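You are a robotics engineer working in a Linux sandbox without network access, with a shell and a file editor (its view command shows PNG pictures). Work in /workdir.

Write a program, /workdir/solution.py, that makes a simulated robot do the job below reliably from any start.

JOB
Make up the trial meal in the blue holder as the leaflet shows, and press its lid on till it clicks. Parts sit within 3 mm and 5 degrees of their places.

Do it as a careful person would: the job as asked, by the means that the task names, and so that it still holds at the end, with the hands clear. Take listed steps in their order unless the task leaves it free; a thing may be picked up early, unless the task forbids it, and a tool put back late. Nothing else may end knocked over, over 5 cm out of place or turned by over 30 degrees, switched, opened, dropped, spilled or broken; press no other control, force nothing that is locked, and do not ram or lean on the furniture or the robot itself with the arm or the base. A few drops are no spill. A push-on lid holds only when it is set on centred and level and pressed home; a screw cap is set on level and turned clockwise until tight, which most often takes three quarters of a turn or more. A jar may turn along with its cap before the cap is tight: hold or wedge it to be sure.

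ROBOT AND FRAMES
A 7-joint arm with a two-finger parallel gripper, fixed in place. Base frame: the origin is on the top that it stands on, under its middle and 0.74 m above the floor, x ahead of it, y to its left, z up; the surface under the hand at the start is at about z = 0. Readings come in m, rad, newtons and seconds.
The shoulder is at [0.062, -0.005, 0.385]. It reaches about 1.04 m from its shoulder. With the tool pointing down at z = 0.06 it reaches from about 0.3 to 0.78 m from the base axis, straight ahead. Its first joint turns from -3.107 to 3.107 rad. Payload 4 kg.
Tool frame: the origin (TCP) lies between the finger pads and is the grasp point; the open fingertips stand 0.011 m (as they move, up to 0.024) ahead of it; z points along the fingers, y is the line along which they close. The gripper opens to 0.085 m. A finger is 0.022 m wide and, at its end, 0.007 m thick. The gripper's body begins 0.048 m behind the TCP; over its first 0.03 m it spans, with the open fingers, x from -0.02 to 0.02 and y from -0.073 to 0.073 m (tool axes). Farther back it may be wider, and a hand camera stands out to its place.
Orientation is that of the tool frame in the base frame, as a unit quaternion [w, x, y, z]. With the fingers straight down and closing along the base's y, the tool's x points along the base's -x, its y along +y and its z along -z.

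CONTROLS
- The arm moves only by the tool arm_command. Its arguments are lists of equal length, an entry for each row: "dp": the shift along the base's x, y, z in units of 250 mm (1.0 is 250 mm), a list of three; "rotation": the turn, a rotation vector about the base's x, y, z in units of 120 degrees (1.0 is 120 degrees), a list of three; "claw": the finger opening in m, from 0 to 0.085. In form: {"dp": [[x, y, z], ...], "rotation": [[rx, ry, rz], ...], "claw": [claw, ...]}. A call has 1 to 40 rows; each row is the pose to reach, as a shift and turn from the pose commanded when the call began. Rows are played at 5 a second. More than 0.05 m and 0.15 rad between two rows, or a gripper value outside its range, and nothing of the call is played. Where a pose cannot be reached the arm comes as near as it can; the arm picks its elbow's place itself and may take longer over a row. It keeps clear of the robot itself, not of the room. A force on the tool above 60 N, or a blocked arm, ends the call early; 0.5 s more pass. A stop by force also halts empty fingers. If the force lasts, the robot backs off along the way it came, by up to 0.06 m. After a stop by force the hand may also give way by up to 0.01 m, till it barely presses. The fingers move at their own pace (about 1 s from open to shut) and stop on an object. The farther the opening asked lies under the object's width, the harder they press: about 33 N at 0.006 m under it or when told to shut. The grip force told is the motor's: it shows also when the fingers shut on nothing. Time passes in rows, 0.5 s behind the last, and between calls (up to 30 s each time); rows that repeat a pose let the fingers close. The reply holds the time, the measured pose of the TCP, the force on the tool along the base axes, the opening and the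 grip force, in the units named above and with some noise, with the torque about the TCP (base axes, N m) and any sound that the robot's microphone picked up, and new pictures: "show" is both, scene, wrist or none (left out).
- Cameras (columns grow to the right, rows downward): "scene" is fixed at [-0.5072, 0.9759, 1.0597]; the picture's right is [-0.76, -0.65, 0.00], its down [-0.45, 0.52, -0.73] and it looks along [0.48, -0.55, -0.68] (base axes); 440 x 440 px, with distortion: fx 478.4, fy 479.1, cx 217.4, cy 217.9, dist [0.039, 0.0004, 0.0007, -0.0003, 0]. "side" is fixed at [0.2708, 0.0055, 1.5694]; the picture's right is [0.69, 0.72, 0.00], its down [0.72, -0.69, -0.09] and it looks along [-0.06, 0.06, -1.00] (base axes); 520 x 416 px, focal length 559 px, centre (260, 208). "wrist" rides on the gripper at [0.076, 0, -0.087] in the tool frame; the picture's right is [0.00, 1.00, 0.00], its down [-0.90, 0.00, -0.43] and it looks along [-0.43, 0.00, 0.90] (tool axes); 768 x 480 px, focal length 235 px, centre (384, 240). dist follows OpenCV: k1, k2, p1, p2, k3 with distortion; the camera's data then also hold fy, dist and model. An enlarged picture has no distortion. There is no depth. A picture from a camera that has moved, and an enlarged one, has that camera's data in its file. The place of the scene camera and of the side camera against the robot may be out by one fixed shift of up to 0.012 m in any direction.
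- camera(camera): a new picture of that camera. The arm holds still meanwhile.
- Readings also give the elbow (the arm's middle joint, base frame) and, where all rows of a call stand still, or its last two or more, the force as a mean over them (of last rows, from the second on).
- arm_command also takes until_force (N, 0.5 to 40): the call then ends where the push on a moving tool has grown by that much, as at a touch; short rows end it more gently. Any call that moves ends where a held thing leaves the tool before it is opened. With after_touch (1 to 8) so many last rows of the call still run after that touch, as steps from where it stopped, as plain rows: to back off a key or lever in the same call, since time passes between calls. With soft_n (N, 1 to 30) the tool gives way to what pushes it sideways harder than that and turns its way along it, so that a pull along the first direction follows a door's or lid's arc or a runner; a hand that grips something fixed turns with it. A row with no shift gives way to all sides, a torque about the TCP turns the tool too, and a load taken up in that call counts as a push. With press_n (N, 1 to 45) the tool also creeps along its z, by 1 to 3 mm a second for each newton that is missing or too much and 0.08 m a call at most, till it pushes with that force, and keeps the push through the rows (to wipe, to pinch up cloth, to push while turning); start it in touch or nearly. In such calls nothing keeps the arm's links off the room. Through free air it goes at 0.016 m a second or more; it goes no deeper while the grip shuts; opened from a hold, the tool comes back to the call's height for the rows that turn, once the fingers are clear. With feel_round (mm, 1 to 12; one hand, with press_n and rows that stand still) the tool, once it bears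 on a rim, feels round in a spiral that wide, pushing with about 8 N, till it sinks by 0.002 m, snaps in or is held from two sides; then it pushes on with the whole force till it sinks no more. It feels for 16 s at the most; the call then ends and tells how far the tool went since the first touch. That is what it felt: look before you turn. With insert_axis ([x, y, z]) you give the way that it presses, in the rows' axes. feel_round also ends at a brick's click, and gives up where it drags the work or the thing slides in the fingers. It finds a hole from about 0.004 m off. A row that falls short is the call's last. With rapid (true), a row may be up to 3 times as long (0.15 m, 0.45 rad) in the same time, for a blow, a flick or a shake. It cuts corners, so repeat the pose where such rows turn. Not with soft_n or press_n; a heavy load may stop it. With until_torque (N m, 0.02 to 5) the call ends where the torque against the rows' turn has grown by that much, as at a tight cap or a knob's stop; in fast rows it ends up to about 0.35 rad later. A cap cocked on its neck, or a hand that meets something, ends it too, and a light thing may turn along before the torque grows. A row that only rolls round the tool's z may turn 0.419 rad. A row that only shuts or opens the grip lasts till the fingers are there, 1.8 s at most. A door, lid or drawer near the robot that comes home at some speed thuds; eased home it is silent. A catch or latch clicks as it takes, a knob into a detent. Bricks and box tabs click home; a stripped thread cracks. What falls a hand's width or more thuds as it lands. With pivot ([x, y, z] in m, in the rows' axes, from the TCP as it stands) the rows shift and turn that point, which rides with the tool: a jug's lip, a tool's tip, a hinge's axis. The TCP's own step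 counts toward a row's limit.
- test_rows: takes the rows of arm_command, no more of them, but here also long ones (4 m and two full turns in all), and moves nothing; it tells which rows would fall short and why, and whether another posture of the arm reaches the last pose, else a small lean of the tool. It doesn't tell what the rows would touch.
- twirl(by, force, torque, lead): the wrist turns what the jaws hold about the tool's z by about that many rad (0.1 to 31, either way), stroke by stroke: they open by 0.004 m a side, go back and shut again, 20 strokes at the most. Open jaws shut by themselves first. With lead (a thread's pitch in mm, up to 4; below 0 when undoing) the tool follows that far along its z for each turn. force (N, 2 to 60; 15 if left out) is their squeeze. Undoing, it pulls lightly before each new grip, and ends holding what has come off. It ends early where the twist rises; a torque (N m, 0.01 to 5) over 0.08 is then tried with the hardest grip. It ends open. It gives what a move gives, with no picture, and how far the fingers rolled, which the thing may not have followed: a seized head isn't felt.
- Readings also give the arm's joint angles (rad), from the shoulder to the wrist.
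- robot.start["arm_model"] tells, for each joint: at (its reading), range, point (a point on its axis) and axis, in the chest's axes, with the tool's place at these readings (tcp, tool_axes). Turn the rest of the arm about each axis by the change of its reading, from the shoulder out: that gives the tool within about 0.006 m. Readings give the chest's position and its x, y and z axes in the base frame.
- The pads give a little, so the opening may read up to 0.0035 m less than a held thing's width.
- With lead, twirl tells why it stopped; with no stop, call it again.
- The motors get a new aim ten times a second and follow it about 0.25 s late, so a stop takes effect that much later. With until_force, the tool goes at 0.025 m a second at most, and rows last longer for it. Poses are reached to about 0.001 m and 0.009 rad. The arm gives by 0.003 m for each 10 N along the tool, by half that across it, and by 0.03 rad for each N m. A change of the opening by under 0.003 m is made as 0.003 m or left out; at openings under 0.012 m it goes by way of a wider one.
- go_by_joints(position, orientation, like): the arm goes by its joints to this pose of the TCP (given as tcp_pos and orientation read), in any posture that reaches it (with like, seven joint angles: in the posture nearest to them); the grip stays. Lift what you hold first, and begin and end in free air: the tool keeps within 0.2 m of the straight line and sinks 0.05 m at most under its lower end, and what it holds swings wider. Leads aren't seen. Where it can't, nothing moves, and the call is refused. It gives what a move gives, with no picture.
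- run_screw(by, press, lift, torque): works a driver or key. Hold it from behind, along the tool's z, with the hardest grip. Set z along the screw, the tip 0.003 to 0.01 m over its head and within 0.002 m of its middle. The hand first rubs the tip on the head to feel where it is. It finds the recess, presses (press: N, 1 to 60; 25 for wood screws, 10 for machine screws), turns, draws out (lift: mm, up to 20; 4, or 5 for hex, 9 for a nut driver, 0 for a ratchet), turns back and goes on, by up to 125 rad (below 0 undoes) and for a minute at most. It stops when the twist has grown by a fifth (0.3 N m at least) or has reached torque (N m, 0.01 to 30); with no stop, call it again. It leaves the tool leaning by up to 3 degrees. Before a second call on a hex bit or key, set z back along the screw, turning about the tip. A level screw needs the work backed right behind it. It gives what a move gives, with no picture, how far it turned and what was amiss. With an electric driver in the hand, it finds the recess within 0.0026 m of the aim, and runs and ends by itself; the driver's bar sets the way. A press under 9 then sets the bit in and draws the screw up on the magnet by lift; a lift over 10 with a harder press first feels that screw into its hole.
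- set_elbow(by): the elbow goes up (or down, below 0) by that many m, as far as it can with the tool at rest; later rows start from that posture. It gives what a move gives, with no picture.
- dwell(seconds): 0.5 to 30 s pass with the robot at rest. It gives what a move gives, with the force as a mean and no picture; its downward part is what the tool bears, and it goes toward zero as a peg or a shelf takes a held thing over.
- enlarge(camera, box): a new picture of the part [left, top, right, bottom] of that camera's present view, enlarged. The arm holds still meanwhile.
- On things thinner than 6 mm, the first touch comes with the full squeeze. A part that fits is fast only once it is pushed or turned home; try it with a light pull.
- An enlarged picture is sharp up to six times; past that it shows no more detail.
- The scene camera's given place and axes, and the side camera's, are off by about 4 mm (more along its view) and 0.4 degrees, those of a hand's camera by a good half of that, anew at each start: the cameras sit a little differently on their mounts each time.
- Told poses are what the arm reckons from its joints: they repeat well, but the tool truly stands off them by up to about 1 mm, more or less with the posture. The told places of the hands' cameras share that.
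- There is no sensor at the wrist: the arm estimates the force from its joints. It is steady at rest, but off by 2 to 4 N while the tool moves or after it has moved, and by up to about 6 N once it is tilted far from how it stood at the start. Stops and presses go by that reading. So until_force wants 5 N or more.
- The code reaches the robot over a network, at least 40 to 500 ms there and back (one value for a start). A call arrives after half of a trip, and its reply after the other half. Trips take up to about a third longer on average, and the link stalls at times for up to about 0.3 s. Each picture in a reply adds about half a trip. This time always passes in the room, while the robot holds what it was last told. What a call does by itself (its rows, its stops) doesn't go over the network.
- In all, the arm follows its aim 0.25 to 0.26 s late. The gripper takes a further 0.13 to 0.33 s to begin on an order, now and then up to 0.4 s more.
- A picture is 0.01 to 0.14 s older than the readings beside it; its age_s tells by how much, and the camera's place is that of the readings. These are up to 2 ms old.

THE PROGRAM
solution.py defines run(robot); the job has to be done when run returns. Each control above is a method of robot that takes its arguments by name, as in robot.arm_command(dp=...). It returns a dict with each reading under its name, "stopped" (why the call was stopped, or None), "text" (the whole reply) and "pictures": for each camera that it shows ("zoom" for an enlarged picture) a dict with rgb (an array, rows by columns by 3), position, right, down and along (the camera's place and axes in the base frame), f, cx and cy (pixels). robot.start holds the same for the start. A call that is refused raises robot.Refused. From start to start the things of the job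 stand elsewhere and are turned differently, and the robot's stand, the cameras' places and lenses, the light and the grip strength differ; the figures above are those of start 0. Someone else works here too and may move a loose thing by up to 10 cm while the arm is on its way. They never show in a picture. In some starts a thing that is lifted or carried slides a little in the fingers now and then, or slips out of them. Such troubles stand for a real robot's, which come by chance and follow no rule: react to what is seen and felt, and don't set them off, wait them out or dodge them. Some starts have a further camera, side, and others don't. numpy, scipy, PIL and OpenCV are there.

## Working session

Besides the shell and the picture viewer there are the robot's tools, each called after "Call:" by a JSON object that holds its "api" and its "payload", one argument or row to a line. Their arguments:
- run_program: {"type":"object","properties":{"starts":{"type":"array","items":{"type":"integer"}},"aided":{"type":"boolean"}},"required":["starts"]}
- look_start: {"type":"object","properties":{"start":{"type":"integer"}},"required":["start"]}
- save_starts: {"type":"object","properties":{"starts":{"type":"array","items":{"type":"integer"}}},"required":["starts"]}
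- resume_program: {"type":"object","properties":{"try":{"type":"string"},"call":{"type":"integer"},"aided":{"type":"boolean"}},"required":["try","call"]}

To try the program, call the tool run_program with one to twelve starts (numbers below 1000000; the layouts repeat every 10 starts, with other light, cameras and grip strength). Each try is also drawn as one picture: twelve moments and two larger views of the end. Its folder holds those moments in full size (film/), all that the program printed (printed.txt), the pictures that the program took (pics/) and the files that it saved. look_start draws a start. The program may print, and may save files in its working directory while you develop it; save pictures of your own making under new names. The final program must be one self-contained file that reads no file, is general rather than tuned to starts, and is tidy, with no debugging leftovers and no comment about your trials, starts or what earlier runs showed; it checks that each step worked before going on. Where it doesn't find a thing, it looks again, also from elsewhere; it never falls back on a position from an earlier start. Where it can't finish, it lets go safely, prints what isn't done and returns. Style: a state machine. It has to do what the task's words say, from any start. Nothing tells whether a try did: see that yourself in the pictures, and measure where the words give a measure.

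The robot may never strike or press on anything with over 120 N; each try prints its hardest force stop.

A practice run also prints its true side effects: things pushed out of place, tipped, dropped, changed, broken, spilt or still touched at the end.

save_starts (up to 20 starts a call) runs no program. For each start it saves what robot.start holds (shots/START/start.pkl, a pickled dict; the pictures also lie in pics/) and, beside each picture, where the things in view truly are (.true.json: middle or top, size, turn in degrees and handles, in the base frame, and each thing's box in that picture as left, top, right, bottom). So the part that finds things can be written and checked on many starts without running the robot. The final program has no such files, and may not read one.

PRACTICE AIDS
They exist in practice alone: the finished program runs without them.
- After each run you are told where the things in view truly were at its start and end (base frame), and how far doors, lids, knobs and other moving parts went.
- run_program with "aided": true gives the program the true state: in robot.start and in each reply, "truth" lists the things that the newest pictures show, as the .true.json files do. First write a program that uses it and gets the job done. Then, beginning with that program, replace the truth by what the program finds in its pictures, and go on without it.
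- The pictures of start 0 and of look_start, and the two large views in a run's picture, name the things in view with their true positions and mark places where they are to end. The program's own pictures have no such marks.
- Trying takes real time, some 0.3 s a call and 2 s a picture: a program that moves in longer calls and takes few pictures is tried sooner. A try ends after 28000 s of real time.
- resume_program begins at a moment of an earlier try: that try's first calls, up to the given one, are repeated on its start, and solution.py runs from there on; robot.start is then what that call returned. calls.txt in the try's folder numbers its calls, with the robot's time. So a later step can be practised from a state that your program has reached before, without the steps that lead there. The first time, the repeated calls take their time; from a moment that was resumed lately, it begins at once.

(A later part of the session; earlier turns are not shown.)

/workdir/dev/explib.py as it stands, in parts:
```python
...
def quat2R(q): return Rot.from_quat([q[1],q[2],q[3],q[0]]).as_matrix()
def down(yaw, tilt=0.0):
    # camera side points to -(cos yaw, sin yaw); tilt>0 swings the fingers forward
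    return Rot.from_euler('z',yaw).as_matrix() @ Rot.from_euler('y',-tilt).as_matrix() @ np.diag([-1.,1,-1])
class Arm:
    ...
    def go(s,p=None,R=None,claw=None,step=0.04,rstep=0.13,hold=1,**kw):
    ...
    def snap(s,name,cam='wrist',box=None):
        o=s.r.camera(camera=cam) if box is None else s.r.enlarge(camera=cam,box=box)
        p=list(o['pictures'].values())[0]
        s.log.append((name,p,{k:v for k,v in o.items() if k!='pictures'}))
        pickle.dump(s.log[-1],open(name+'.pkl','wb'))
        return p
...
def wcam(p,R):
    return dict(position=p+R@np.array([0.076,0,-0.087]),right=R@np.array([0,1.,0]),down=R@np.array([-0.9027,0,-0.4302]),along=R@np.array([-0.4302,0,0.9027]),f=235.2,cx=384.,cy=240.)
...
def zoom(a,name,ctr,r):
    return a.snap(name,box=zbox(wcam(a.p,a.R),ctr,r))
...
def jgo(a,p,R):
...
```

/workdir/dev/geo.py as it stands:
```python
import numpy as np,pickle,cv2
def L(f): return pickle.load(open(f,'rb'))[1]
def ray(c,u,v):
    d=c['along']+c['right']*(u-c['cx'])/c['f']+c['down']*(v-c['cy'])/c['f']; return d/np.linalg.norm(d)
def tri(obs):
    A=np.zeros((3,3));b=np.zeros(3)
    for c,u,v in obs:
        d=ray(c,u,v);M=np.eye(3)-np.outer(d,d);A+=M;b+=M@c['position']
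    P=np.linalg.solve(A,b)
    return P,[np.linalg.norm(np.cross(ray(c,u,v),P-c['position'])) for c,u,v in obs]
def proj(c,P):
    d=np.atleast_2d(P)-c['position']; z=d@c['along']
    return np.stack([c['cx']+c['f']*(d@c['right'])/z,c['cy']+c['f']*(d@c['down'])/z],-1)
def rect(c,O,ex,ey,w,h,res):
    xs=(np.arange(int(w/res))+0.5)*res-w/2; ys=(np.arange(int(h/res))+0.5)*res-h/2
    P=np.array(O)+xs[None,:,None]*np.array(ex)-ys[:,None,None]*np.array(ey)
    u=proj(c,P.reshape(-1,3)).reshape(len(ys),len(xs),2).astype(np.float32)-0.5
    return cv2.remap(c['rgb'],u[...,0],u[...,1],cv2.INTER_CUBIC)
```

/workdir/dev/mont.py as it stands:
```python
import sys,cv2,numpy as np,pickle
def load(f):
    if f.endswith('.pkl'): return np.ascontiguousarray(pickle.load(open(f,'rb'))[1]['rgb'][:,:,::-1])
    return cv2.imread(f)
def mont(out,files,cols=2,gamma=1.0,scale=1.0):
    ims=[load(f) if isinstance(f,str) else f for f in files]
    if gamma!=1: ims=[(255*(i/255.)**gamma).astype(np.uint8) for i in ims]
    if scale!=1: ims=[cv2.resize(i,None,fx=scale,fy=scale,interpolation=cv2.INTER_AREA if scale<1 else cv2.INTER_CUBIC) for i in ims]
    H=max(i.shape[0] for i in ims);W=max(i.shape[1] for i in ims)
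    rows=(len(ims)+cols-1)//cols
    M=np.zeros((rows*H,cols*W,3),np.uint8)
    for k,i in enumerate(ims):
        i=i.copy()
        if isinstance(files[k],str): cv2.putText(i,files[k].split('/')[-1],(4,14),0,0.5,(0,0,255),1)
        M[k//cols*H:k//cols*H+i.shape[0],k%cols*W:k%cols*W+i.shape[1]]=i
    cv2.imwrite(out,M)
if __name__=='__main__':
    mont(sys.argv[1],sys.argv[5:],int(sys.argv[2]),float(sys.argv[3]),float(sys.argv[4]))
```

View /workdir/v/a.png

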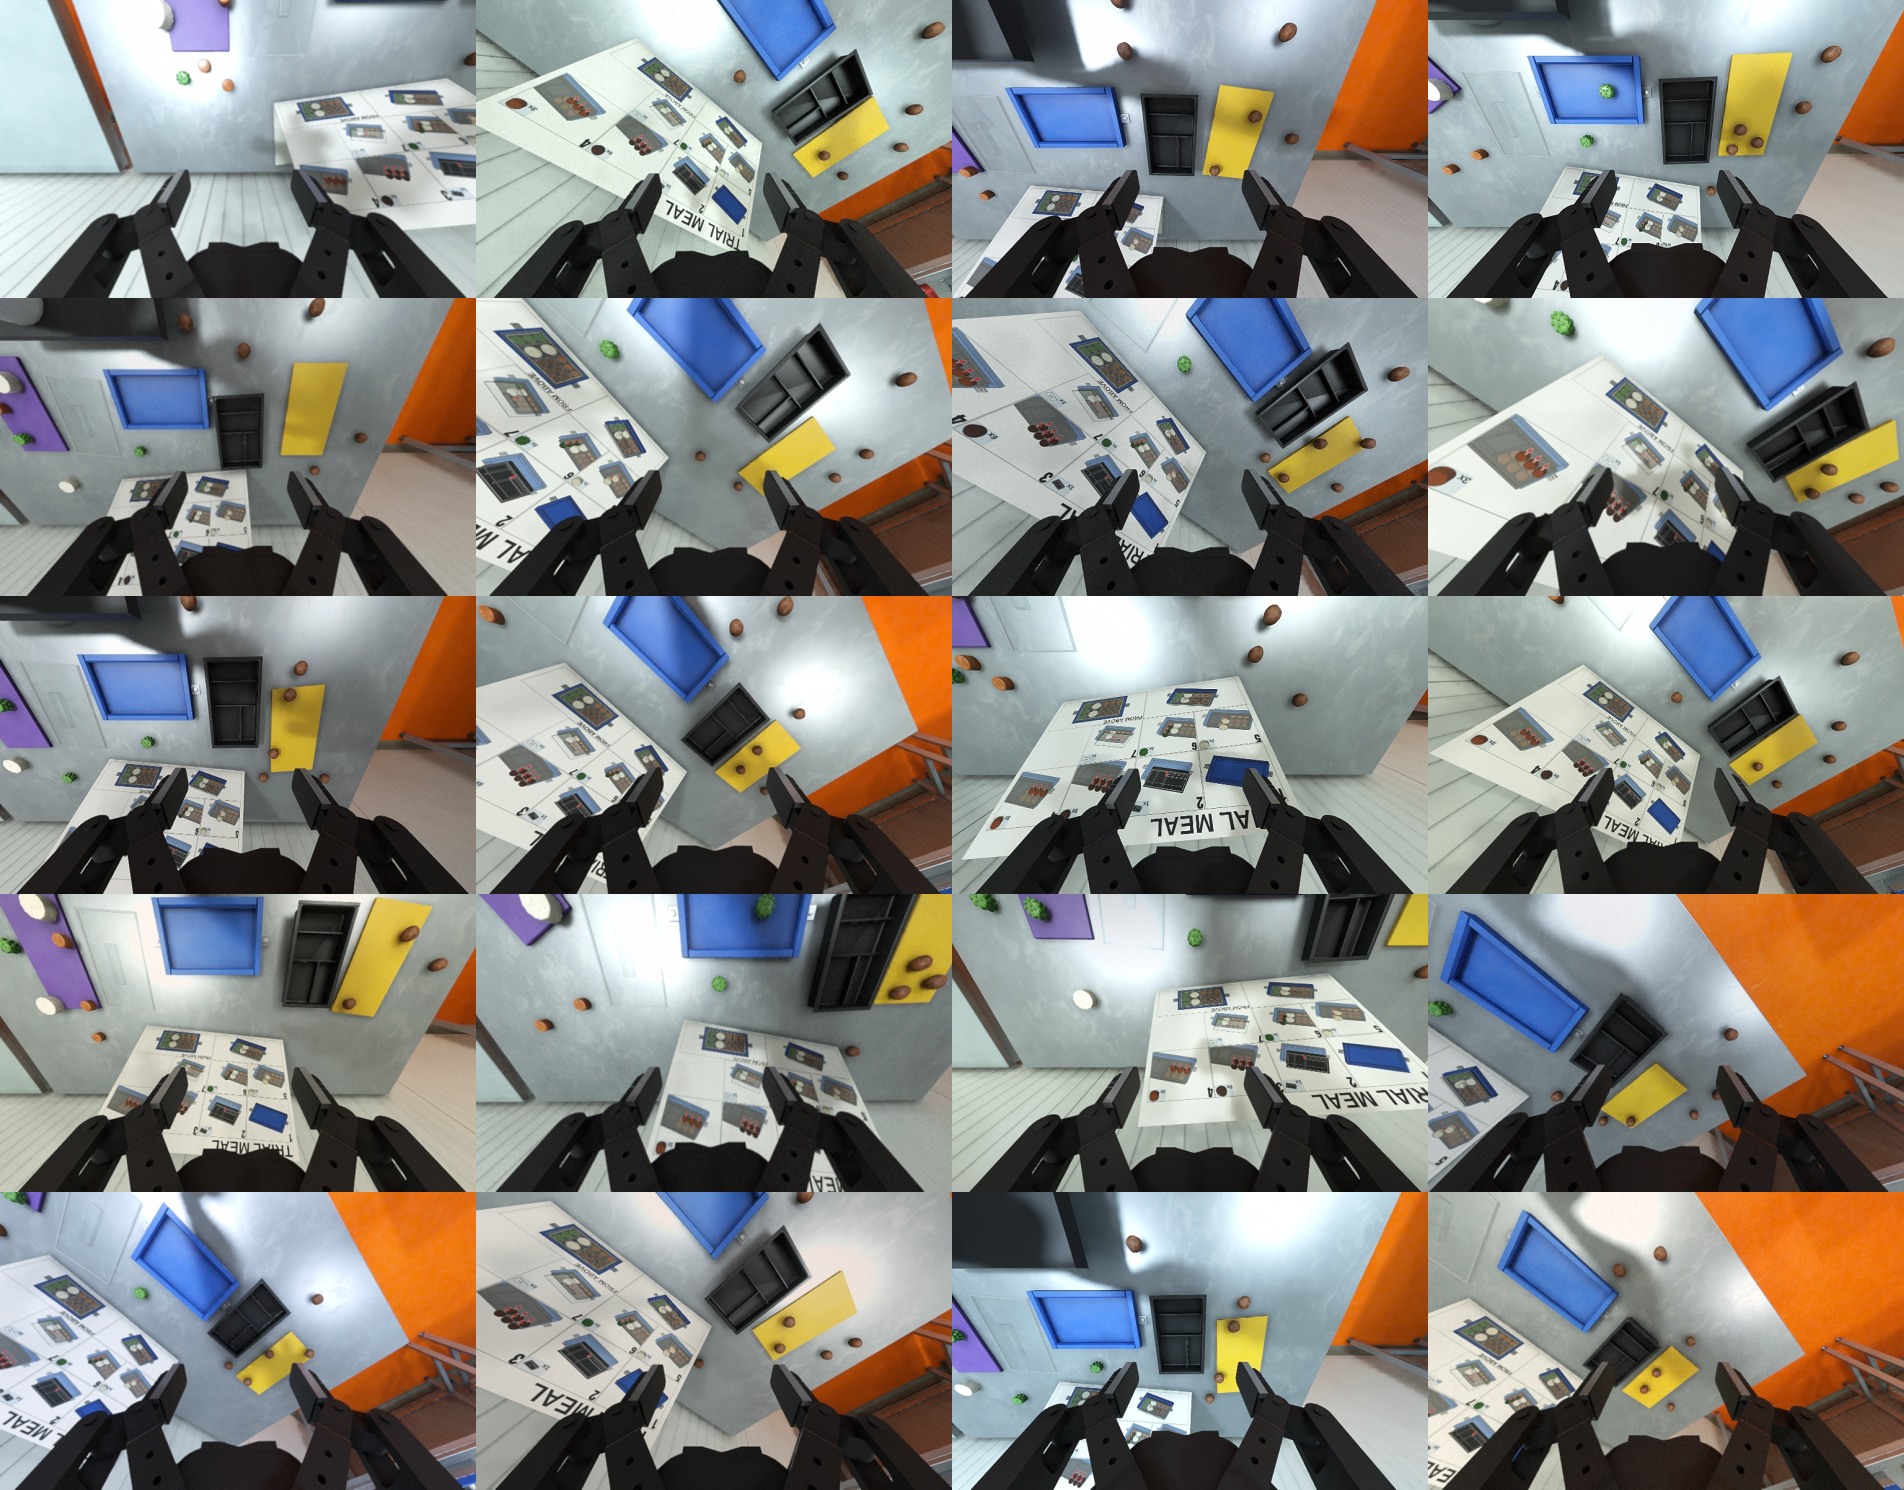

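```bash
cd /workdir; cat dev/explib.py > solution.py; cat >> solution.py <<'EOF'
def run(robot):
    a=Arm(robot); pi=np.pi
    def mount():
        p=a.snap('m'); R=quat2R(a.last['orientation']); print('mount',np.round(R.T@(p['position']-a.last['tcp_pos'])*1000,1),np.round(R.T@p['along'],4),np.round(R.T@p['right'],4))
    mount()
    jgo(a,[0.36,0.15,0.3],down(0,0)); mount()
    jgo(a,[0.44,0.13,0.16],down(-0.15,0.25)); mount()
    a.snap('leaf')
    c=wcam(a.p,a.R)
    for i,b in enumerate([[234,80,534,300],[254,100,414,200],[294,100,454,200],[254,140,414,240],[294,140,454,240],[274,170,434,270]]):
        a.snap(f'leafz{i}',box=b)
    a.go([0.36,0.15,0.3])
    jgo(a,[0.3,0.3,0.3],down(pi,0)); mount()
    jgo(a,[0.3,-0.3,0.3],down(pi/2,0)); mount()
    jgo(a,[0.3,0.5,0.1],down(pi*1.5,0)); mount()
EOF
```

```text
(no output)
```

Call:
{"api": "run_program", "payload": {
  "starts": [3],
  "aided": true
}}

```text
start 3: the program ran to its end; ended at 33 s after 19 calls; force stops 0; side effects: none; picture: runs/006_start3/film.png
truly, at the start (base frame, m): four-part tray middle [0.314, 0.426, 0.019], turned -178.0 degrees; frozen meatball middle [0.362, 0.616, 0.025], turned -109.0 degrees; frozen meatball middle [0.328, 0.565, 0.025], turned 165.0 degrees; frozen meatball middle [0.164, 0.724, 0.015], turned 70.0 degrees; frozen meatball middle [0.383, 0.554, 0.025], turned -142.0 degrees; frozen meatball middle [0.537, 0.52, 0.015], turned 56.0 degrees; frozen meatball middle [0.273, 0.711, 0.015], turned -142.0 degrees; gravy pellet middle [0.164, -0.224, 0.02], turned 167.0 degrees; gravy pellet middle [0.408, -0.165, 0.01], turned -128.0 degrees; gravy pellet middle [0.46, -0.281, 0.01], turned -118.0 degrees; rice portion middle [0.233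, -0.158, 0.022], turned -144.0 degrees; rice portion middle [0.052, -0.25, 0.022], turned 5.0 degrees; pea portion middle [0.18, -0.308, 0.016], turned -177.0 degrees; pea portion middle [0.364, 0.157, 0.011], turned 157.0 degrees; pea portion middle [0.236, 0.238, 0.019], turned 0.0 degrees; clear lid middle [0.305, -0.032, 0.013], turned -1.0 degrees
truly, at the end (base frame, m): four-part tray middle [0.314, 0.426, 0.019], turned -178.0 degrees; frozen meatball middle [0.362, 0.616, 0.025], turned -109.0 degrees; frozen meatball middle [0.328, 0.565, 0.025], turned 165.0 degrees; frozen meatball middle [0.164, 0.724, 0.015], turned 70.0 degrees; frozen meatball middle [0.383, 0.554, 0.025], turned -142.0 degrees; frozen meatball middle [0.537, 0.52, 0.015], turned 56.0 degrees; frozen meatball middle [0.273, 0.711, 0.015], turned -142.0 degrees; gravy pellet middle [0.164, -0.224, 0.02], turned 167.0 degrees; gravy pellet middle [0.408, -0.165, 0.01], turned -128.0 degrees; gravy pellet middle [0.46, -0.281, 0.01], turned -118.0 degrees; rice portion middle [0.233, -0.158, 0.022], turned -144.0 degrees; rice portion middle [0.052, -0.25, 0.022], turned 5.0 degrees; pea portion middle [0.18, -0.308, 0.016], turned -177.0 degrees; pea portion middle [0.364, 0.157, 0.011], turned 157.0 degrees; pea portion middle [0.236, 0.238, 0.019], turned 0.0 degrees; clear lid middle [0.305, -0.032, 0.013], turned -1.0 degrees
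mount [ 75.2   0.7 -87.3] [-4.306e-01  4.000e-04  9.026e-01] [ 0.e+00  1.e+00 -4.e-04]
jgo [0.36 0.15 0.3 ] True [0.46 0.2  0.   2.01 0.   0.93 2.68] [0.408, 0.201, -0.059, 2.009, 0.016, 0.932, 2.669] err [ 0.1 -0.6  0.3] [0.   0.   0.23] dt 3.1 None
mount [ 74.7   1.4 -87.1] [-0.4305 -0.0017  0.9026] [-2.6e-03  1.0e+00  6.0e-04]
jgo [0.44 0.13 0.16] True [0.43 0.53 0.   2.21 0.61 0.24 1.98] [0.417, 0.527, -0.023, 2.206, 0.648, 0.25, 1.939] err [-0.4  0.3  0.2] [-0.06  0.04 -0.09] dt 3.3 None
mount [ 74.8   0.7 -86.9] [-4.296e-01 -5.000e-04  9.031e-01] [-2.e-03  1.e+00 -4.e-04]
at [0.36 0.15 0.3 ] err mm [-0.2  0.2  0.2] rot [-0.07 -0.08 -0.09] q [0.325, 0.101, -0.321, 2.178, 0.325, 0.714, 2.119] F [2.1, 0.9, 0.1] w 0.0853 0.1 t 11.2
jgo [0.3 0.3 0.3] True [ 0.89  0.3   0.    1.87 -0.    0.97 -0.89] [0.887, 0.302, -0.009, 1.868, 0.005, 0.974, -0.897] err [-0.3  0.2  0.2] [-0.11  0.    0.11] dt 9.7 None
mount [ 76.5  -0.9 -86.9] [-0.4303 -0.0022  0.9028] [-0.0017  1.      0.0016]
jgo [ 0.3 -0.3  0.3] True [-0.9   0.3   0.    1.87 -0.    0.97 -0.67] [-0.862, 0.3, 0.052, 1.871, -0.021, 0.972, -0.648] err [-0.5 -0.4 -0.4] [ 0.08 -0.08  0.  ] dt 5.7 None
mount [ 74.5  -1.1 -87.1] [-4.312e-01  5.000e-04  9.023e-01] [-7.e-04  1.e+00 -8.e-04]
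jgo [0.3 0.5 0.1] True [1.12 0.93 0.   1.45 0.   0.76 0.45] [1.098, 0.93, -0.037, 1.449, 0.038, 0.764, 0.422] err [-0.1  0.4  0.5] [0.08 0.08 0.  ] dt 6.3 None
mount [ 76.2   1.2 -86.3] [-0.43   -0.0011  0.9028] [-5.e-04  1.e+00  9.e-04]
```

```bash
cd /workdir; d=runs/006_start3;  python3 dev/mont.py v/a.png 2 1 1 $d/leaf.pkl $d/leafz[0-4].pkl
```

```text
(no output)
```

View /workdir/v/a.png

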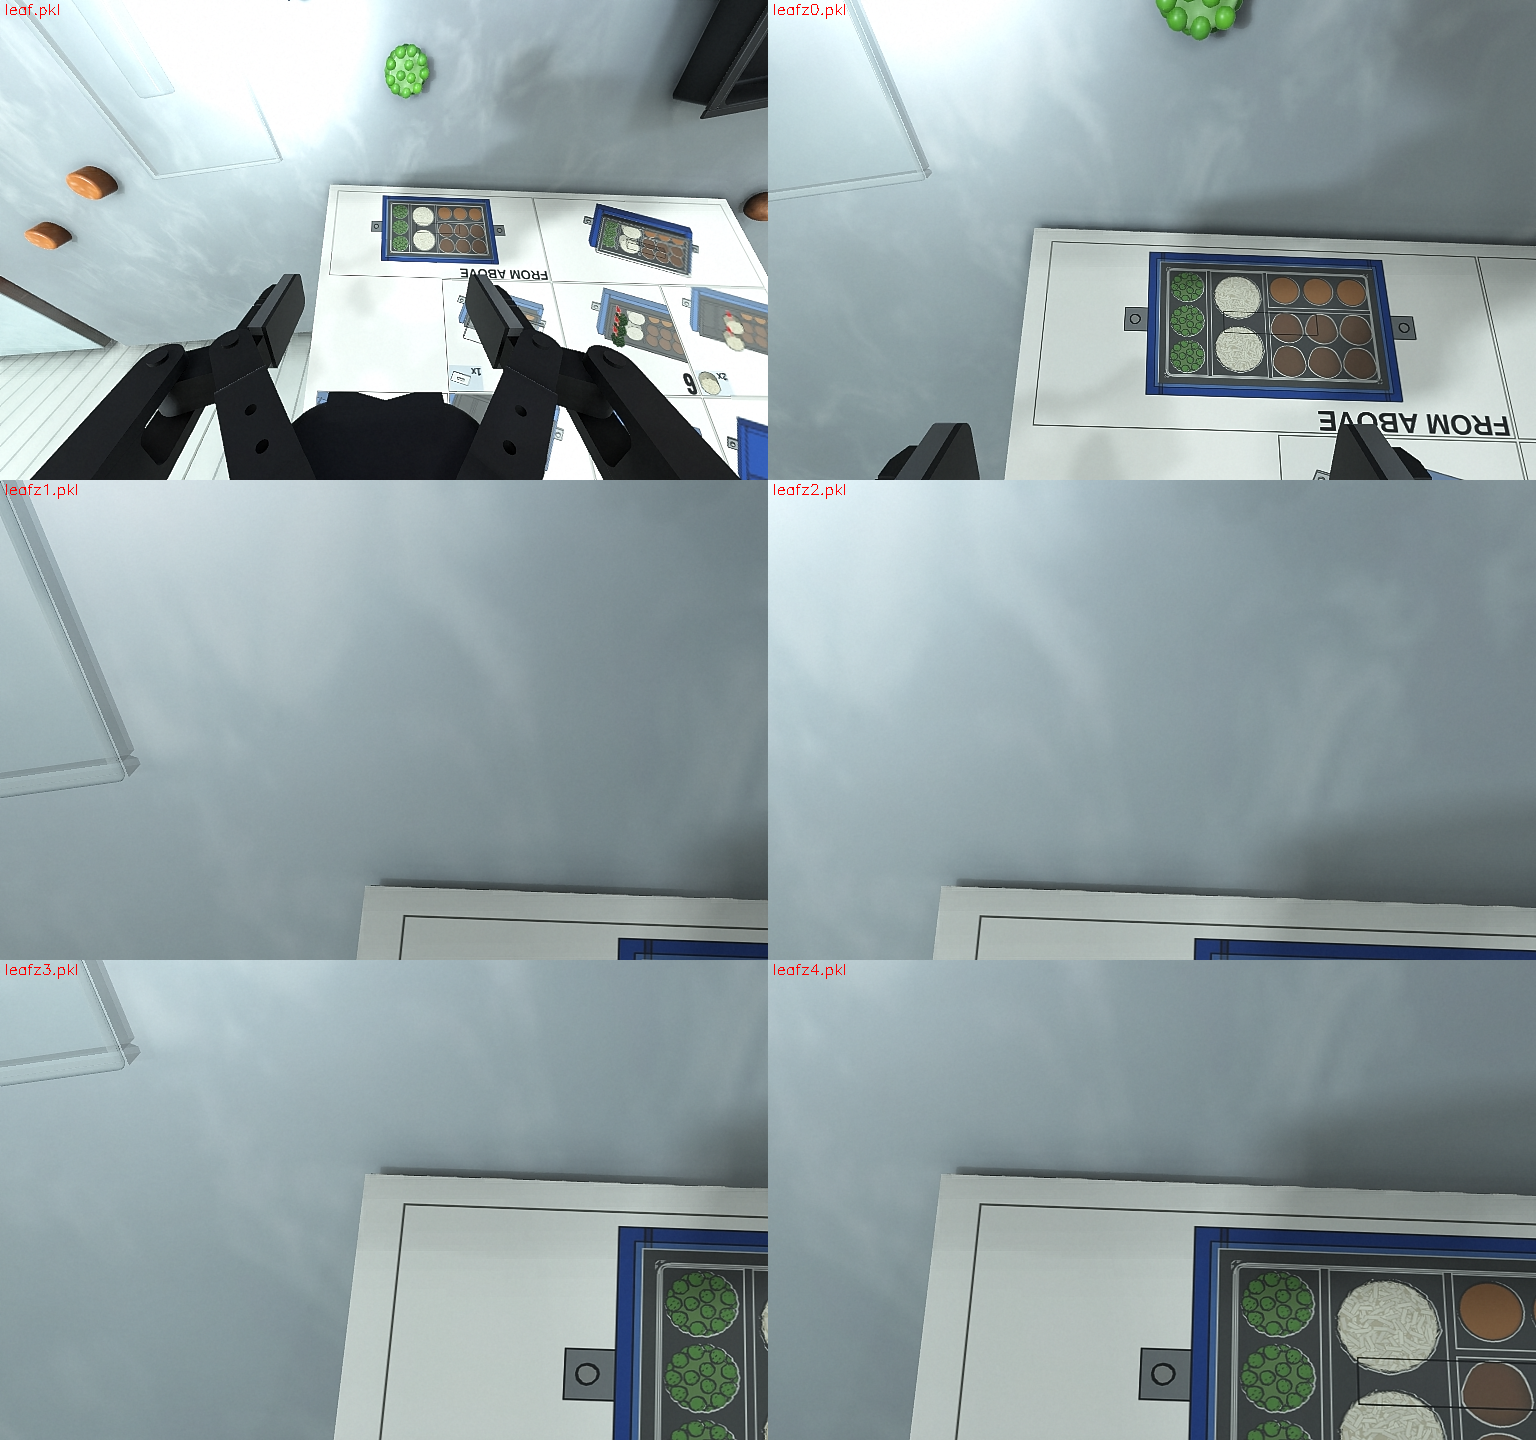

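```bash
cd /workdir; head -8 runs/006_start3/calls.txt; cat dev/explib.py > solution.py; cat >> solution.py <<'EOF'
def run(robot):
    a=Arm(robot)
    a.snap('above',box=[372,190,508,270])
    a.snap('step2',box=[500,190,768,400])
EOF
```

```text
1 0.1 s camera
2 3.1 s go_by_joints
3 3.3 s camera
4 6.4 s go_by_joints
5 6.7 s camera
6 7.0 s camera
7 7.4 s enlarge
8 7.7 s enlarge
```

Call:
{"api": "resume_program", "payload": {
  "try": "runs/006_start3",
  "call": 4,
  "aided": true
}}

```text
start 3: the program ran to its end; ended at 7 s after 2 calls; force stops 0; side effects: none; picture: runs/007_start3/film.png
truly, at the start (base frame, m): four-part tray middle [0.314, 0.426, 0.019], turned -178.0 degrees; frozen meatball middle [0.362, 0.616, 0.025], turned -109.0 degrees; frozen meatball middle [0.328, 0.565, 0.025], turned 165.0 degrees; frozen meatball middle [0.164, 0.724, 0.015], turned 70.0 degrees; frozen meatball middle [0.383, 0.554, 0.025], turned -142.0 degrees; frozen meatball middle [0.537, 0.52, 0.015], turned 56.0 degrees; frozen meatball middle [0.273, 0.711, 0.015], turned -142.0 degrees; gravy pellet middle [0.164, -0.224, 0.02], turned 167.0 degrees; gravy pellet middle [0.408, -0.165, 0.01], turned -128.0 degrees; gravy pellet middle [0.46, -0.281, 0.01], turned -118.0 degrees; rice portion middle [0.233, -0.158, 0.022], turned -144.0 degrees; rice portion middle [0.052, -0.25, 0.022], turned 5.0 degrees; pea portion middle [0.18, -0.308, 0.016], turned -177.0 degrees; pea portion middle [0.364, 0.157, 0.011], turned 157.0 degrees; pea portion middle [0.236, 0.238, 0.019], turned 0.0 degrees; clear lid middle [0.305, -0.032, 0.013], turned -1.0 degrees
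truly, at the end (base frame, m): four-part tray middle [0.314, 0.426, 0.019], turned -178.0 degrees; frozen meatball middle [0.362, 0.616, 0.025], turned -109.0 degrees; frozen meatball middle [0.328, 0.565, 0.025], turned 165.0 degrees; frozen meatball middle [0.164, 0.724, 0.015], turned 70.0 degrees; frozen meatball middle [0.383, 0.554, 0.025], turned -142.0 degrees; frozen meatball middle [0.537, 0.52, 0.015], turned 56.0 degrees; frozen meatball middle [0.273, 0.711, 0.015], turned -142.0 degrees; gravy pellet middle [0.164, -0.224, 0.02], turned 167.0 degrees; gravy pellet middle [0.408, -0.165, 0.01], turned -128.0 degrees; gravy pellet middle [0.46, -0.281, 0.01], turned -118.0 degrees; rice portion middle [0.233, -0.158, 0.022], turned -144.0 degrees; rice portion middle [0.052, -0.25, 0.022], turned 5.0 degrees; pea portion middle [0.18, -0.308, 0.016], turned -177.0 degrees; pea portion middle [0.364, 0.157, 0.011], turned 157.0 degrees; pea portion middle [0.236, 0.238, 0.019], turned 0.0 degrees; clear lid middle [0.305, -0.032, 0.013], turned -1.0 degrees
```

```bash
cd /workdir; cp runs/007_start3/pics/*zoom.png /tmp/ 2>/dev/null; ls runs/007_start3 runs/007_start3/pics; python3 dev/mont.py v/a.png 1 1 2 runs/007_start3/above.pkl
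```

```text
runs/007_start3:
above.pkl
calls.txt
film
film.png
pics
printed.txt
solution.py
step2.pkl

runs/007_start3/pics:
006_zoom.json
006_zoom.png
007_zoom.json
007_zoom.png
```

View /workdir/v/a.png

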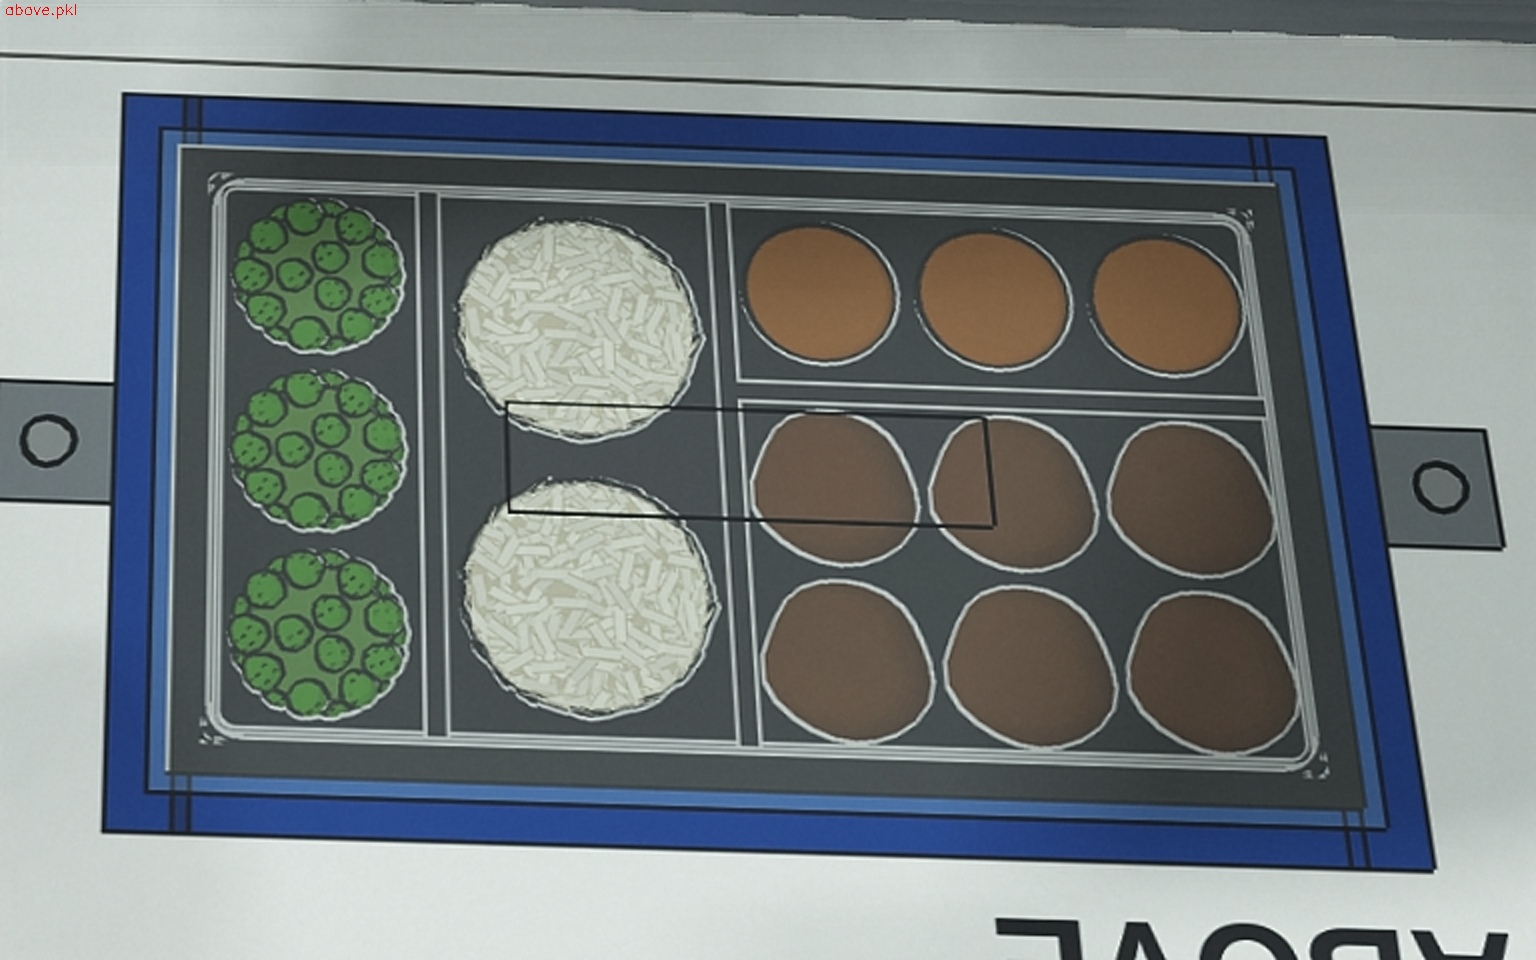

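```bash
cd /workdir; python3 -c "
import sys; sys.path.insert(0,'dev')
from geo import *
c=L('runs/007_start3/above.pkl'); im=cv2.resize(c['rgb'],None,fx=2,fy=2,interpolation=cv2.INTER_CUBIC)
src=np.float32([[180,146],[1276,184],[1367,808],[166,771]]); dst=np.float32([[107,-63],[-107,-63],[-107,63],[107,63]])
H=cv2.getPerspectiveTransform(src,dst)
f=lambda p: cv2.perspectiveTransform(np.float32([p]),H)[0].round(1).tolist()
print('holder',f([[123,93],[1326,137],[1435,871],[103,831]])); print('lid',f([[160,128],[1293,169],[1388,828],[146,790]])); print('handle',f([[507,402],[987,418],[995,527],[510,512]]))
S=6; M=np.array([[S,0,125*S],[0,-S,80*S],[0,0,1.]])
o=cv2.warpPerspective(im,M@H,(250*S,160*S),flags=cv2.INTER_CUBIC)
r,g,b=[o[...,i].astype(float) for i in range(3)]
from scipy import ndimage as ni
for nm,m in (('brown',(r>g*1.08)),('green',(g>r*1.2)&(g>b*1.2)),('rice',(g>140)&(r>b+4))):
    m=ni.binary_opening(ni.binary_fill_holes(ni.binary_closing(m,iterations=4 if nm!='green' else 4)),iterations=8)
    l,n=ni.label(m)
    for k,s in enumerate(ni.find_objects(l)):
        if (l==k+1).sum()<8000 or (l==k+1).sum()>90000: continue
        y,x=ni.center_of_mass(l==k+1)
        print(nm,'centroid',round(x/S-125,1),round(80-y/S,1),'box mid',round((s[1].start+s[1].stop-1)/2/S-125,1),round(80-(s[0].start+s[0].stop-1)/2/S,1),round((s[1].stop-s[1].start)/S,1),round((s[0].stop-s[0].start)/S,1))
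o=o[:,:,::-1].copy()
for u in range(-120,121,10):
    x=(u+125)*S; cv2.line(o,(x,470),(x,490),(0,0,255),1); cv2.putText(o,str(u),(x-10,465),0,0.4,(0,0,255))
for v in range(-70,71,10):
    y=(80-v)*S; cv2.line(o,(440,y),(470,y),(0,0,255),1); cv2.putText(o,str(v),(475,y+4),0,0.4,(0,0,255))
cv2.imwrite('v/a.png',o)
"
```

```text
holder [[118.4000015258789, -74.4000015258789], [-118.30000305175781, -73.9000015258789], [-117.5, 74.19999694824219], [117.80000305175781, 74.30000305175781]]
lid [[111.0, -66.80000305175781], [-110.80000305175781, -66.5], [-110.30000305175781, 66.5999984741211], [110.4000015258789, 66.5999984741211]]
handle [[44.70000076293945, -10.800000190734863], [-45.599998474121094, -10.800000190734863], [-45.099998474121094, 11.199999809265137], [44.70000076293945, 11.399999618530273]]
brown centroid -82.0 38.5 box mid -82.0 38.3 29.5 29.5
brown centroid -48.8 38.4 box mid -48.8 38.3 29.3 29.5
brown centroid -15.5 38.4 box mid -15.5 38.2 29.2 29.3
brown centroid -82.1 4.4 box mid -82.0 4.2 29.5 29.3
brown centroid -48.8 4.4 box mid -48.8 4.2 29.3 29.3
brown centroid -15.5 4.3 box mid -15.5 4.1 29.2 29.7
brown centroid -82.2 -36.0 box mid -82.2 -35.9 28.3 28.7
brown centroid -48.9 -36.0 box mid -48.9 -35.9 28.3 28.7
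brown centroid -15.6 -36.1 box mid -15.6 -36.1 28.3 28.7
green centroid 80.2 36.1 box mid 80.2 36.1 32.0 31.7
green centroid 80.3 -0.0 box mid 80.2 -0.1 32.0 32.0
green centroid 80.4 -36.2 box mid 80.4 -36.2 32.0 32.0
rice centroid 31.2 27.2 box mid 30.9 27.1 44.3 44.0
rice centroid 31.2 -27.0 box mid 31.0 -27.1 44.5 44.0
```

View /workdir/v/a.png

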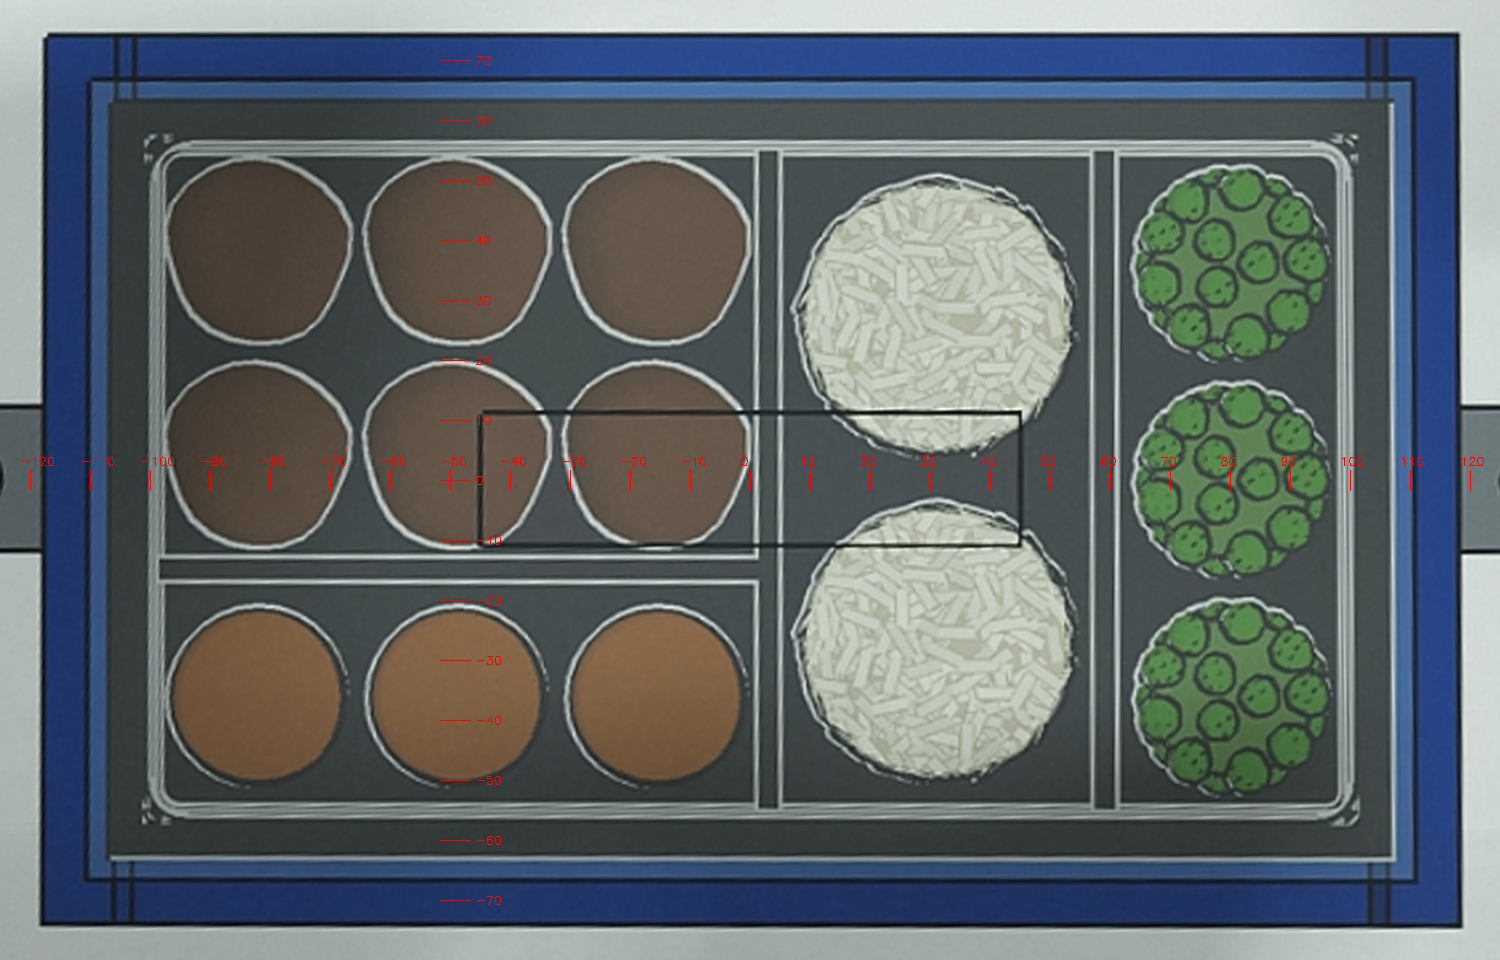

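```bash
cd /workdir; cat >> dev/explib.py <<'EOF'
def pose(h,t=0.0): return Rot.from_euler('z',h).as_matrix()@Rot.from_euler('y',t).as_matrix()@np.diag([1.,-1,-1])
def tip(w): return 0.024-0.05715+np.sqrt(0.05715**2-(w/2-0.006)**2)
def truth(a,name,near=None):
    T=[t for t in a.last['truth'] if name in t['name']]
    if near is None: return T
    return min(T,key=lambda t:np.linalg.norm(np.array(t['centre'])[:2]-np.array(near)[:2]))
def arc(a,p,h,t,h0=None):
    # cylindrical interpolation about the arm's axis
    ax=np.array([0.06,0,0]); p=np.array(p,float); p0=a.p.copy()
    az0=np.arctan2(p0[1],p0[0]-0.06); az1=np.arctan2(p[1],p[0]-0.06); r0=np.hypot(p0[1],p0[0]-0.06); r1=np.hypot(p[1],p[0]-0.06)
    h0=np.arctan2(a.R[0,1],-a.R[1,1]); t0=np.arcsin(-a.R[2,0])
    w=lambda x:(x+np.pi)%(2*np.pi)-np.pi
    g0=w(h0-az0); g1=w(h-az1)
    n=int(max(abs(az1-az0)*max(r0,r1)/0.025+abs(r1-r0)/0.03+abs(p[2]-p0[2])/0.03,abs(az1+g1-az0-g0)/0.12+abs(t-t0)/0.12))+1
    rows=[]
    for i in range(1,n+1):
        f=i/n; az=az0+f*(az1-az0); r=r0+f*(r1-r0)
        rows.append((np.array([0.06+r*np.cos(az),r*np.sin(az),p0[2]+f*(p[2]-p0[2])]),pose(az+g0+f*(g1-g0),t0+f*(t-t0))))
    rows.append(rows[-1])
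    for k in range(0,len(rows),20):
        ch=rows[k:k+20]
        o=a.r.arm_command(dp=[((q-a.p)/0.25).tolist() for q,_ in ch],rotation=[(Rot.from_matrix(R@a.R.T).as_rotvec()/np.radians(120)).tolist() for _,R in ch],claw=[a.claw]*len(ch))
        a.p,a.R=ch[-1]; a.last=o
        if o['stopped']: print('STOP',o['text']); a.p=np.array(o['tcp_pos']); a.R=quat2R(o['orientation']); return
    err=np.array(o['tcp_pos'])-a.p
    print('arc',np.round(a.p,4),'err mm',np.round(err*1000,1),'q',o['joint angles'],'w',o['gripper_width'],'t',o['time_s'])
EOF
cat dev/explib.py > solution.py; cat >> solution.py <<'EOF'
def run(robot):
    a=Arm(robot); pi=np.pi
    T0=robot.start['truth']
    tr=[t for t in T0 if 'tray' in t['name']][0]; O=np.array(tr['centre'])*[1,1,0]; y=np.radians(-177.6); eu=np.array([np.cos(y),np.sin(y),0]); ev=np.cross([0,0,1],eu)
    jobs=[('meatball',u,v,0.030,0.019) for v in (38,4) for u in (-82.3,-49,-15.7)]+[('gravy',u,-36,0.030,0.006) for u in (-82.3,-49,-15.7)]+[('rice',31,27.2,0.046,0.007),('rice',31,-27.2,0.046,0.007)]+[('pea',80,v,0.032,0.008) for v in (36.3,-36.3)]
    jgo(a,[0.3,0.4,0.2],pose(pi/2))
    used=[]
    for k,(name,u,v,w,depth) in enumerate(jobs):
        it=[t for t in T0 if name in t['name'] and t not in used and t['tilt']<5][0]; used.append(it)
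        c=np.array(it['centre']); az=np.arctan2(c[1],c[0]-0.06); r=np.hypot(c[1],c[0]-0.06)
        t=0.0
        if r<0.26: t=np.arcsin((0.26-r)/0.31)
        if r>0.69: t=-np.arcsin((r-0.69)/0.31)
        a.claw=w+0.014
        R=pose(az,t); tipp=np.array([c[0],c[1],it['foot_top_z'][1]-depth]); 
        g=tipp-R[:,2]*tip(w)
        arc(a,g+[0,0,0.07],az,t)
        a.go(g,step=0.02); a.go(claw=0.0,hold=3)
        print('  gripped',name,truth(a,name,c)['centre'],c,a.last['gripper_width'],a.last['grip_force'])
        a.go(g+[0,0,0.07],step=0.02)
        tt=0 if name=='meatball' else t
        h=pi/2; R=pose(h,tt); S=O+eu*u/1000+ev*v/1000
        g=S+[0,0,0.040+0.011*np.sin(abs(tt))]-R[:,2]*tip(w)
        arc(a,g+[0,0,0.03],h,tt)
        a.snap(f'held{k}',box=[264,170,504,350])
        a.go(g,step=0.02,hold=2)
        f=lambda t:(np.round([(np.array(t['centre'])-S)@eu*1000,(np.array(t['centre'])-S)@ev*1000,t['centre'][2]*1000],1),t['yaw'],t['tilt'])
        b=truth(a,name,S)
        a.go(claw=w+0.005,hold=4); print(a.last['text'].split('chest axes')[1])
        a.go(g+[0,0,0.05],step=0.02)
        print('RESULT',name,u,v,'before',f(b),'after',f(truth(a,name,S)))
    arc(a,O+[0,-0.076,0.17],pi/2,0); zoom(a,'end',O+[0,0,0.02],[0.112,0.068,0.02])
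EOF
```

```text
(no output)
```

Call:
{"api": "run_program", "payload": {
  "starts": [3],
  "aided": true
}}

```text
start 3: the program ran to its end; ended at 336 s after 140 calls; force stops 0; side effects: meal gravy broken; meal gravy broken; meal gravy broken; meal rice broken; meal rice broken; meal peas broken; picture: runs/008_start3/film.png
truly, at the start (base frame, m): four-part tray middle [0.314, 0.426, 0.019], turned -178.0 degrees; frozen meatball middle [0.362, 0.616, 0.025], turned -109.0 degrees; frozen meatball middle [0.328, 0.565, 0.025], turned 165.0 degrees; frozen meatball middle [0.164, 0.724, 0.015], turned 70.0 degrees; frozen meatball middle [0.383, 0.554, 0.025], turned -142.0 degrees; frozen meatball middle [0.537, 0.52, 0.015], turned 56.0 degrees; frozen meatball middle [0.273, 0.711, 0.015], turned -142.0 degrees; gravy pellet middle [0.164, -0.224, 0.02], turned 167.0 degrees; gravy pellet middle [0.408, -0.165, 0.01], turned -128.0 degrees; gravy pellet middle [0.46, -0.281, 0.01], turned -118.0 degrees; rice portion middle [0.233, -0.158, 0.022], turned -144.0 degrees; rice portion middle [0.052, -0.25, 0.022], turned 5.0 degrees; pea portion middle [0.18, -0.308, 0.016], turned -177.0 degrees; pea portion middle [0.364, 0.157, 0.011], turned 157.0 degrees; pea portion middle [0.236, 0.238, 0.019], turned 0.0 degrees; clear lid middle [0.305, -0.032, 0.013], turned -1.0 degrees
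truly, at the end (base frame, m): four-part tray middle [0.279, 0.43, 0.019], turned -176.0 degrees; frozen meatball middle [0.364, 0.398, 0.019], turned -87.0 degrees; frozen meatball middle [0.331, 0.395, 0.019], turned -162.0 degrees; frozen meatball middle [0.297, 0.391, 0.019], turned 83.0 degrees; frozen meatball middle [0.361, 0.432, 0.019], turned -113.0 degrees; frozen meatball middle [0.33, 0.427, 0.019], turned 98.0 degrees; frozen meatball middle [0.301, 0.421, 0.019], turned -125.0 degrees; gravy pellet middle [0.402, 0.465, 0.01], turned -39.0 degrees; gravy pellet middle [0.362, 0.467, 0.02], turned -3.0 degrees; gravy pellet middle [0.329, 0.466, 0.02], turned 7.0 degrees; rice portion middle [0.25, 0.397, 0.024], turned -85.0 degrees; rice portion middle [0.282, 0.453, 0.033], turned -172.0 degrees; pea portion middle [0.18, -0.308, 0.016], turned -177.0 degrees; pea portion middle [0.197, 0.388, 0.015], turned -11.0 degrees; pea portion middle [0.237, 0.46, 0.015], turned 41.0 degrees; clear lid middle [0.305, -0.032, 0.013], turned -1.0 degrees
 mm [-0.5  0.   0.5] rot [ 0.11  0.03 -0.02] q [0.602, 0.653, 0.178, 2.218, -0.382, 0.298, 0.382] F [0.9, 0.2, -2.6] w 0.0264 28.2 t 304.2
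arc [0.2356 0.3864 0.0931] err mm [-0.2 -0.1  0.6] q [1.187, 0.764, 0.063, 1.943, -0.101, 0.438, 0.522] w 0.0264 t 308.1
at [0.2356 0.3864 0.0631] err mm [-0.4  1.2 11.8] rot [ 0.32 -0.16 -0.  ] q [1.18, 0.808, 0.054, 1.946, -0.103, 0.384, 0.522] F [-2.2, -1.8, 26.2] w 0.0267 29.1 t 310.0
at [0.2356 0.3864 0.0631] err mm [-0.4  1.5 14.7] rot [ 0.32 -0.16 -0.  ] q [1.182, 0.801, 0.054, 1.946, -0.099, 0.391, 0.52] F [2.0, 0.1, -1.1] w 0.0375 0.1 t 313.3
: [[1.0, 0.0, 0.0], [0.0, 1.0, 0.0], [0.0, 0.0, 1.0]]
at [0.2356 0.3864 0.1131] err mm [-0.4  0.2  0.2] rot [-0.16 -0.16 -0.  ] q [1.192, 0.721, 0.068, 1.937, -0.086, 0.487, 0.504] F [1.8, 1.7, -1.9] w 0.0375 0.0 t 314.9
RESULT pea 80 36.3 before (array([-0.5, -1.6, 50. ]), -142.0, 5) after (array([38.5, -3.2, 15. ]), -11.0, 180)
arc [0.236  0.238  0.1151] err mm [-0.  -0.2  0.8] q [1.009, 0.592, 0.105, 2.36, -0.295, 0.199, 0.3] w 0.0465 t 317.4
at [0.236  0.238  0.0451] err mm [-0.4  0.  -0.2] rot [ 0.05 -0.1   0.07] q [0.916, 0.831, -0.019, 2.36, -0.307, -0.052, 0.312] F [1.0, 1.2, 0.0] w 0.0465 0.1 t 319.2
at [0.236  0.238  0.0451] err mm [-0.3  0.   0.8] rot [ 0.05 -0.1   0.07] q [0.916, 0.829, -0.019, 2.36, -0.307, -0.051, 0.312] F [1.0, 0.6, 1.2] w 0.0264 28.5 t 321.4
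  gripped pea [0.236, 0.238, 0.019] [0.236 0.238 0.019] 0.0264 28.5
at [0.236  0.238  0.1151] err mm [-0.9 -0.1  0.5] rot [ 0.05 -0.1   0.07] q [1.011, 0.592, 0.103, 2.36, -0.286, 0.197, 0.291] F [1.4, 2.5, -0.3] w 0.026 29.2 t 323.1
arc [0.2326 0.4589 0.0931] err mm [-0.3 -0.1  0.1] q [1.255, 0.845, 0.07, 1.709, -0.089, 0.59, 0.438] w 0.026 t 326.7
at [0.2326 0.4589 0.0631] err mm [0.  0.2 0.5] rot [-0.   -0.16  0.08] q [1.26, 0.906, 0.077, 1.709, -0.115, 0.531, 0.459] F [0.8, 2.7, 0.6] w 0.026 28.9 t 328.6
at [0.2326 0.4589 0.0631] err mm [0.  0.2 0.4] rot [-0.   -0.16  0.08] q [1.26, 0.906, 0.077, 1.709, -0.115, 0.531, 0.459] F [0.8, 2.7, 0.7] w 0.0369 0.1 t 330.8
: [[1.0, 0.0, 0.0], [0.0, 1.0, 0.0], [0.0, 0.0, 1.0]]
at [0.2326 0.4589 0.1131] err mm [0.2 0.3 0.1] rot [-0.   -0.16  0.08] q [1.264, 0.806, 0.086, 1.703, -0.098, 0.635, 0.445] F [-1.0, 1.7, -0.2] w 0.0369 0.1 t 332.3
RESULT pea 80 -36.3 before (array([-0.5, -0.1, 37. ]), 37.0, 0) after (array([-4.5, -0.9, 15. ]), 41.0, 0)
arc [0.314 0.35  0.17 ] err mm [-0.1 -0.1  0.6] q [0.993, 0.607, 0.075, 1.883, -0.066, 0.651, 0.693] w 0.0369 t 335.2
```

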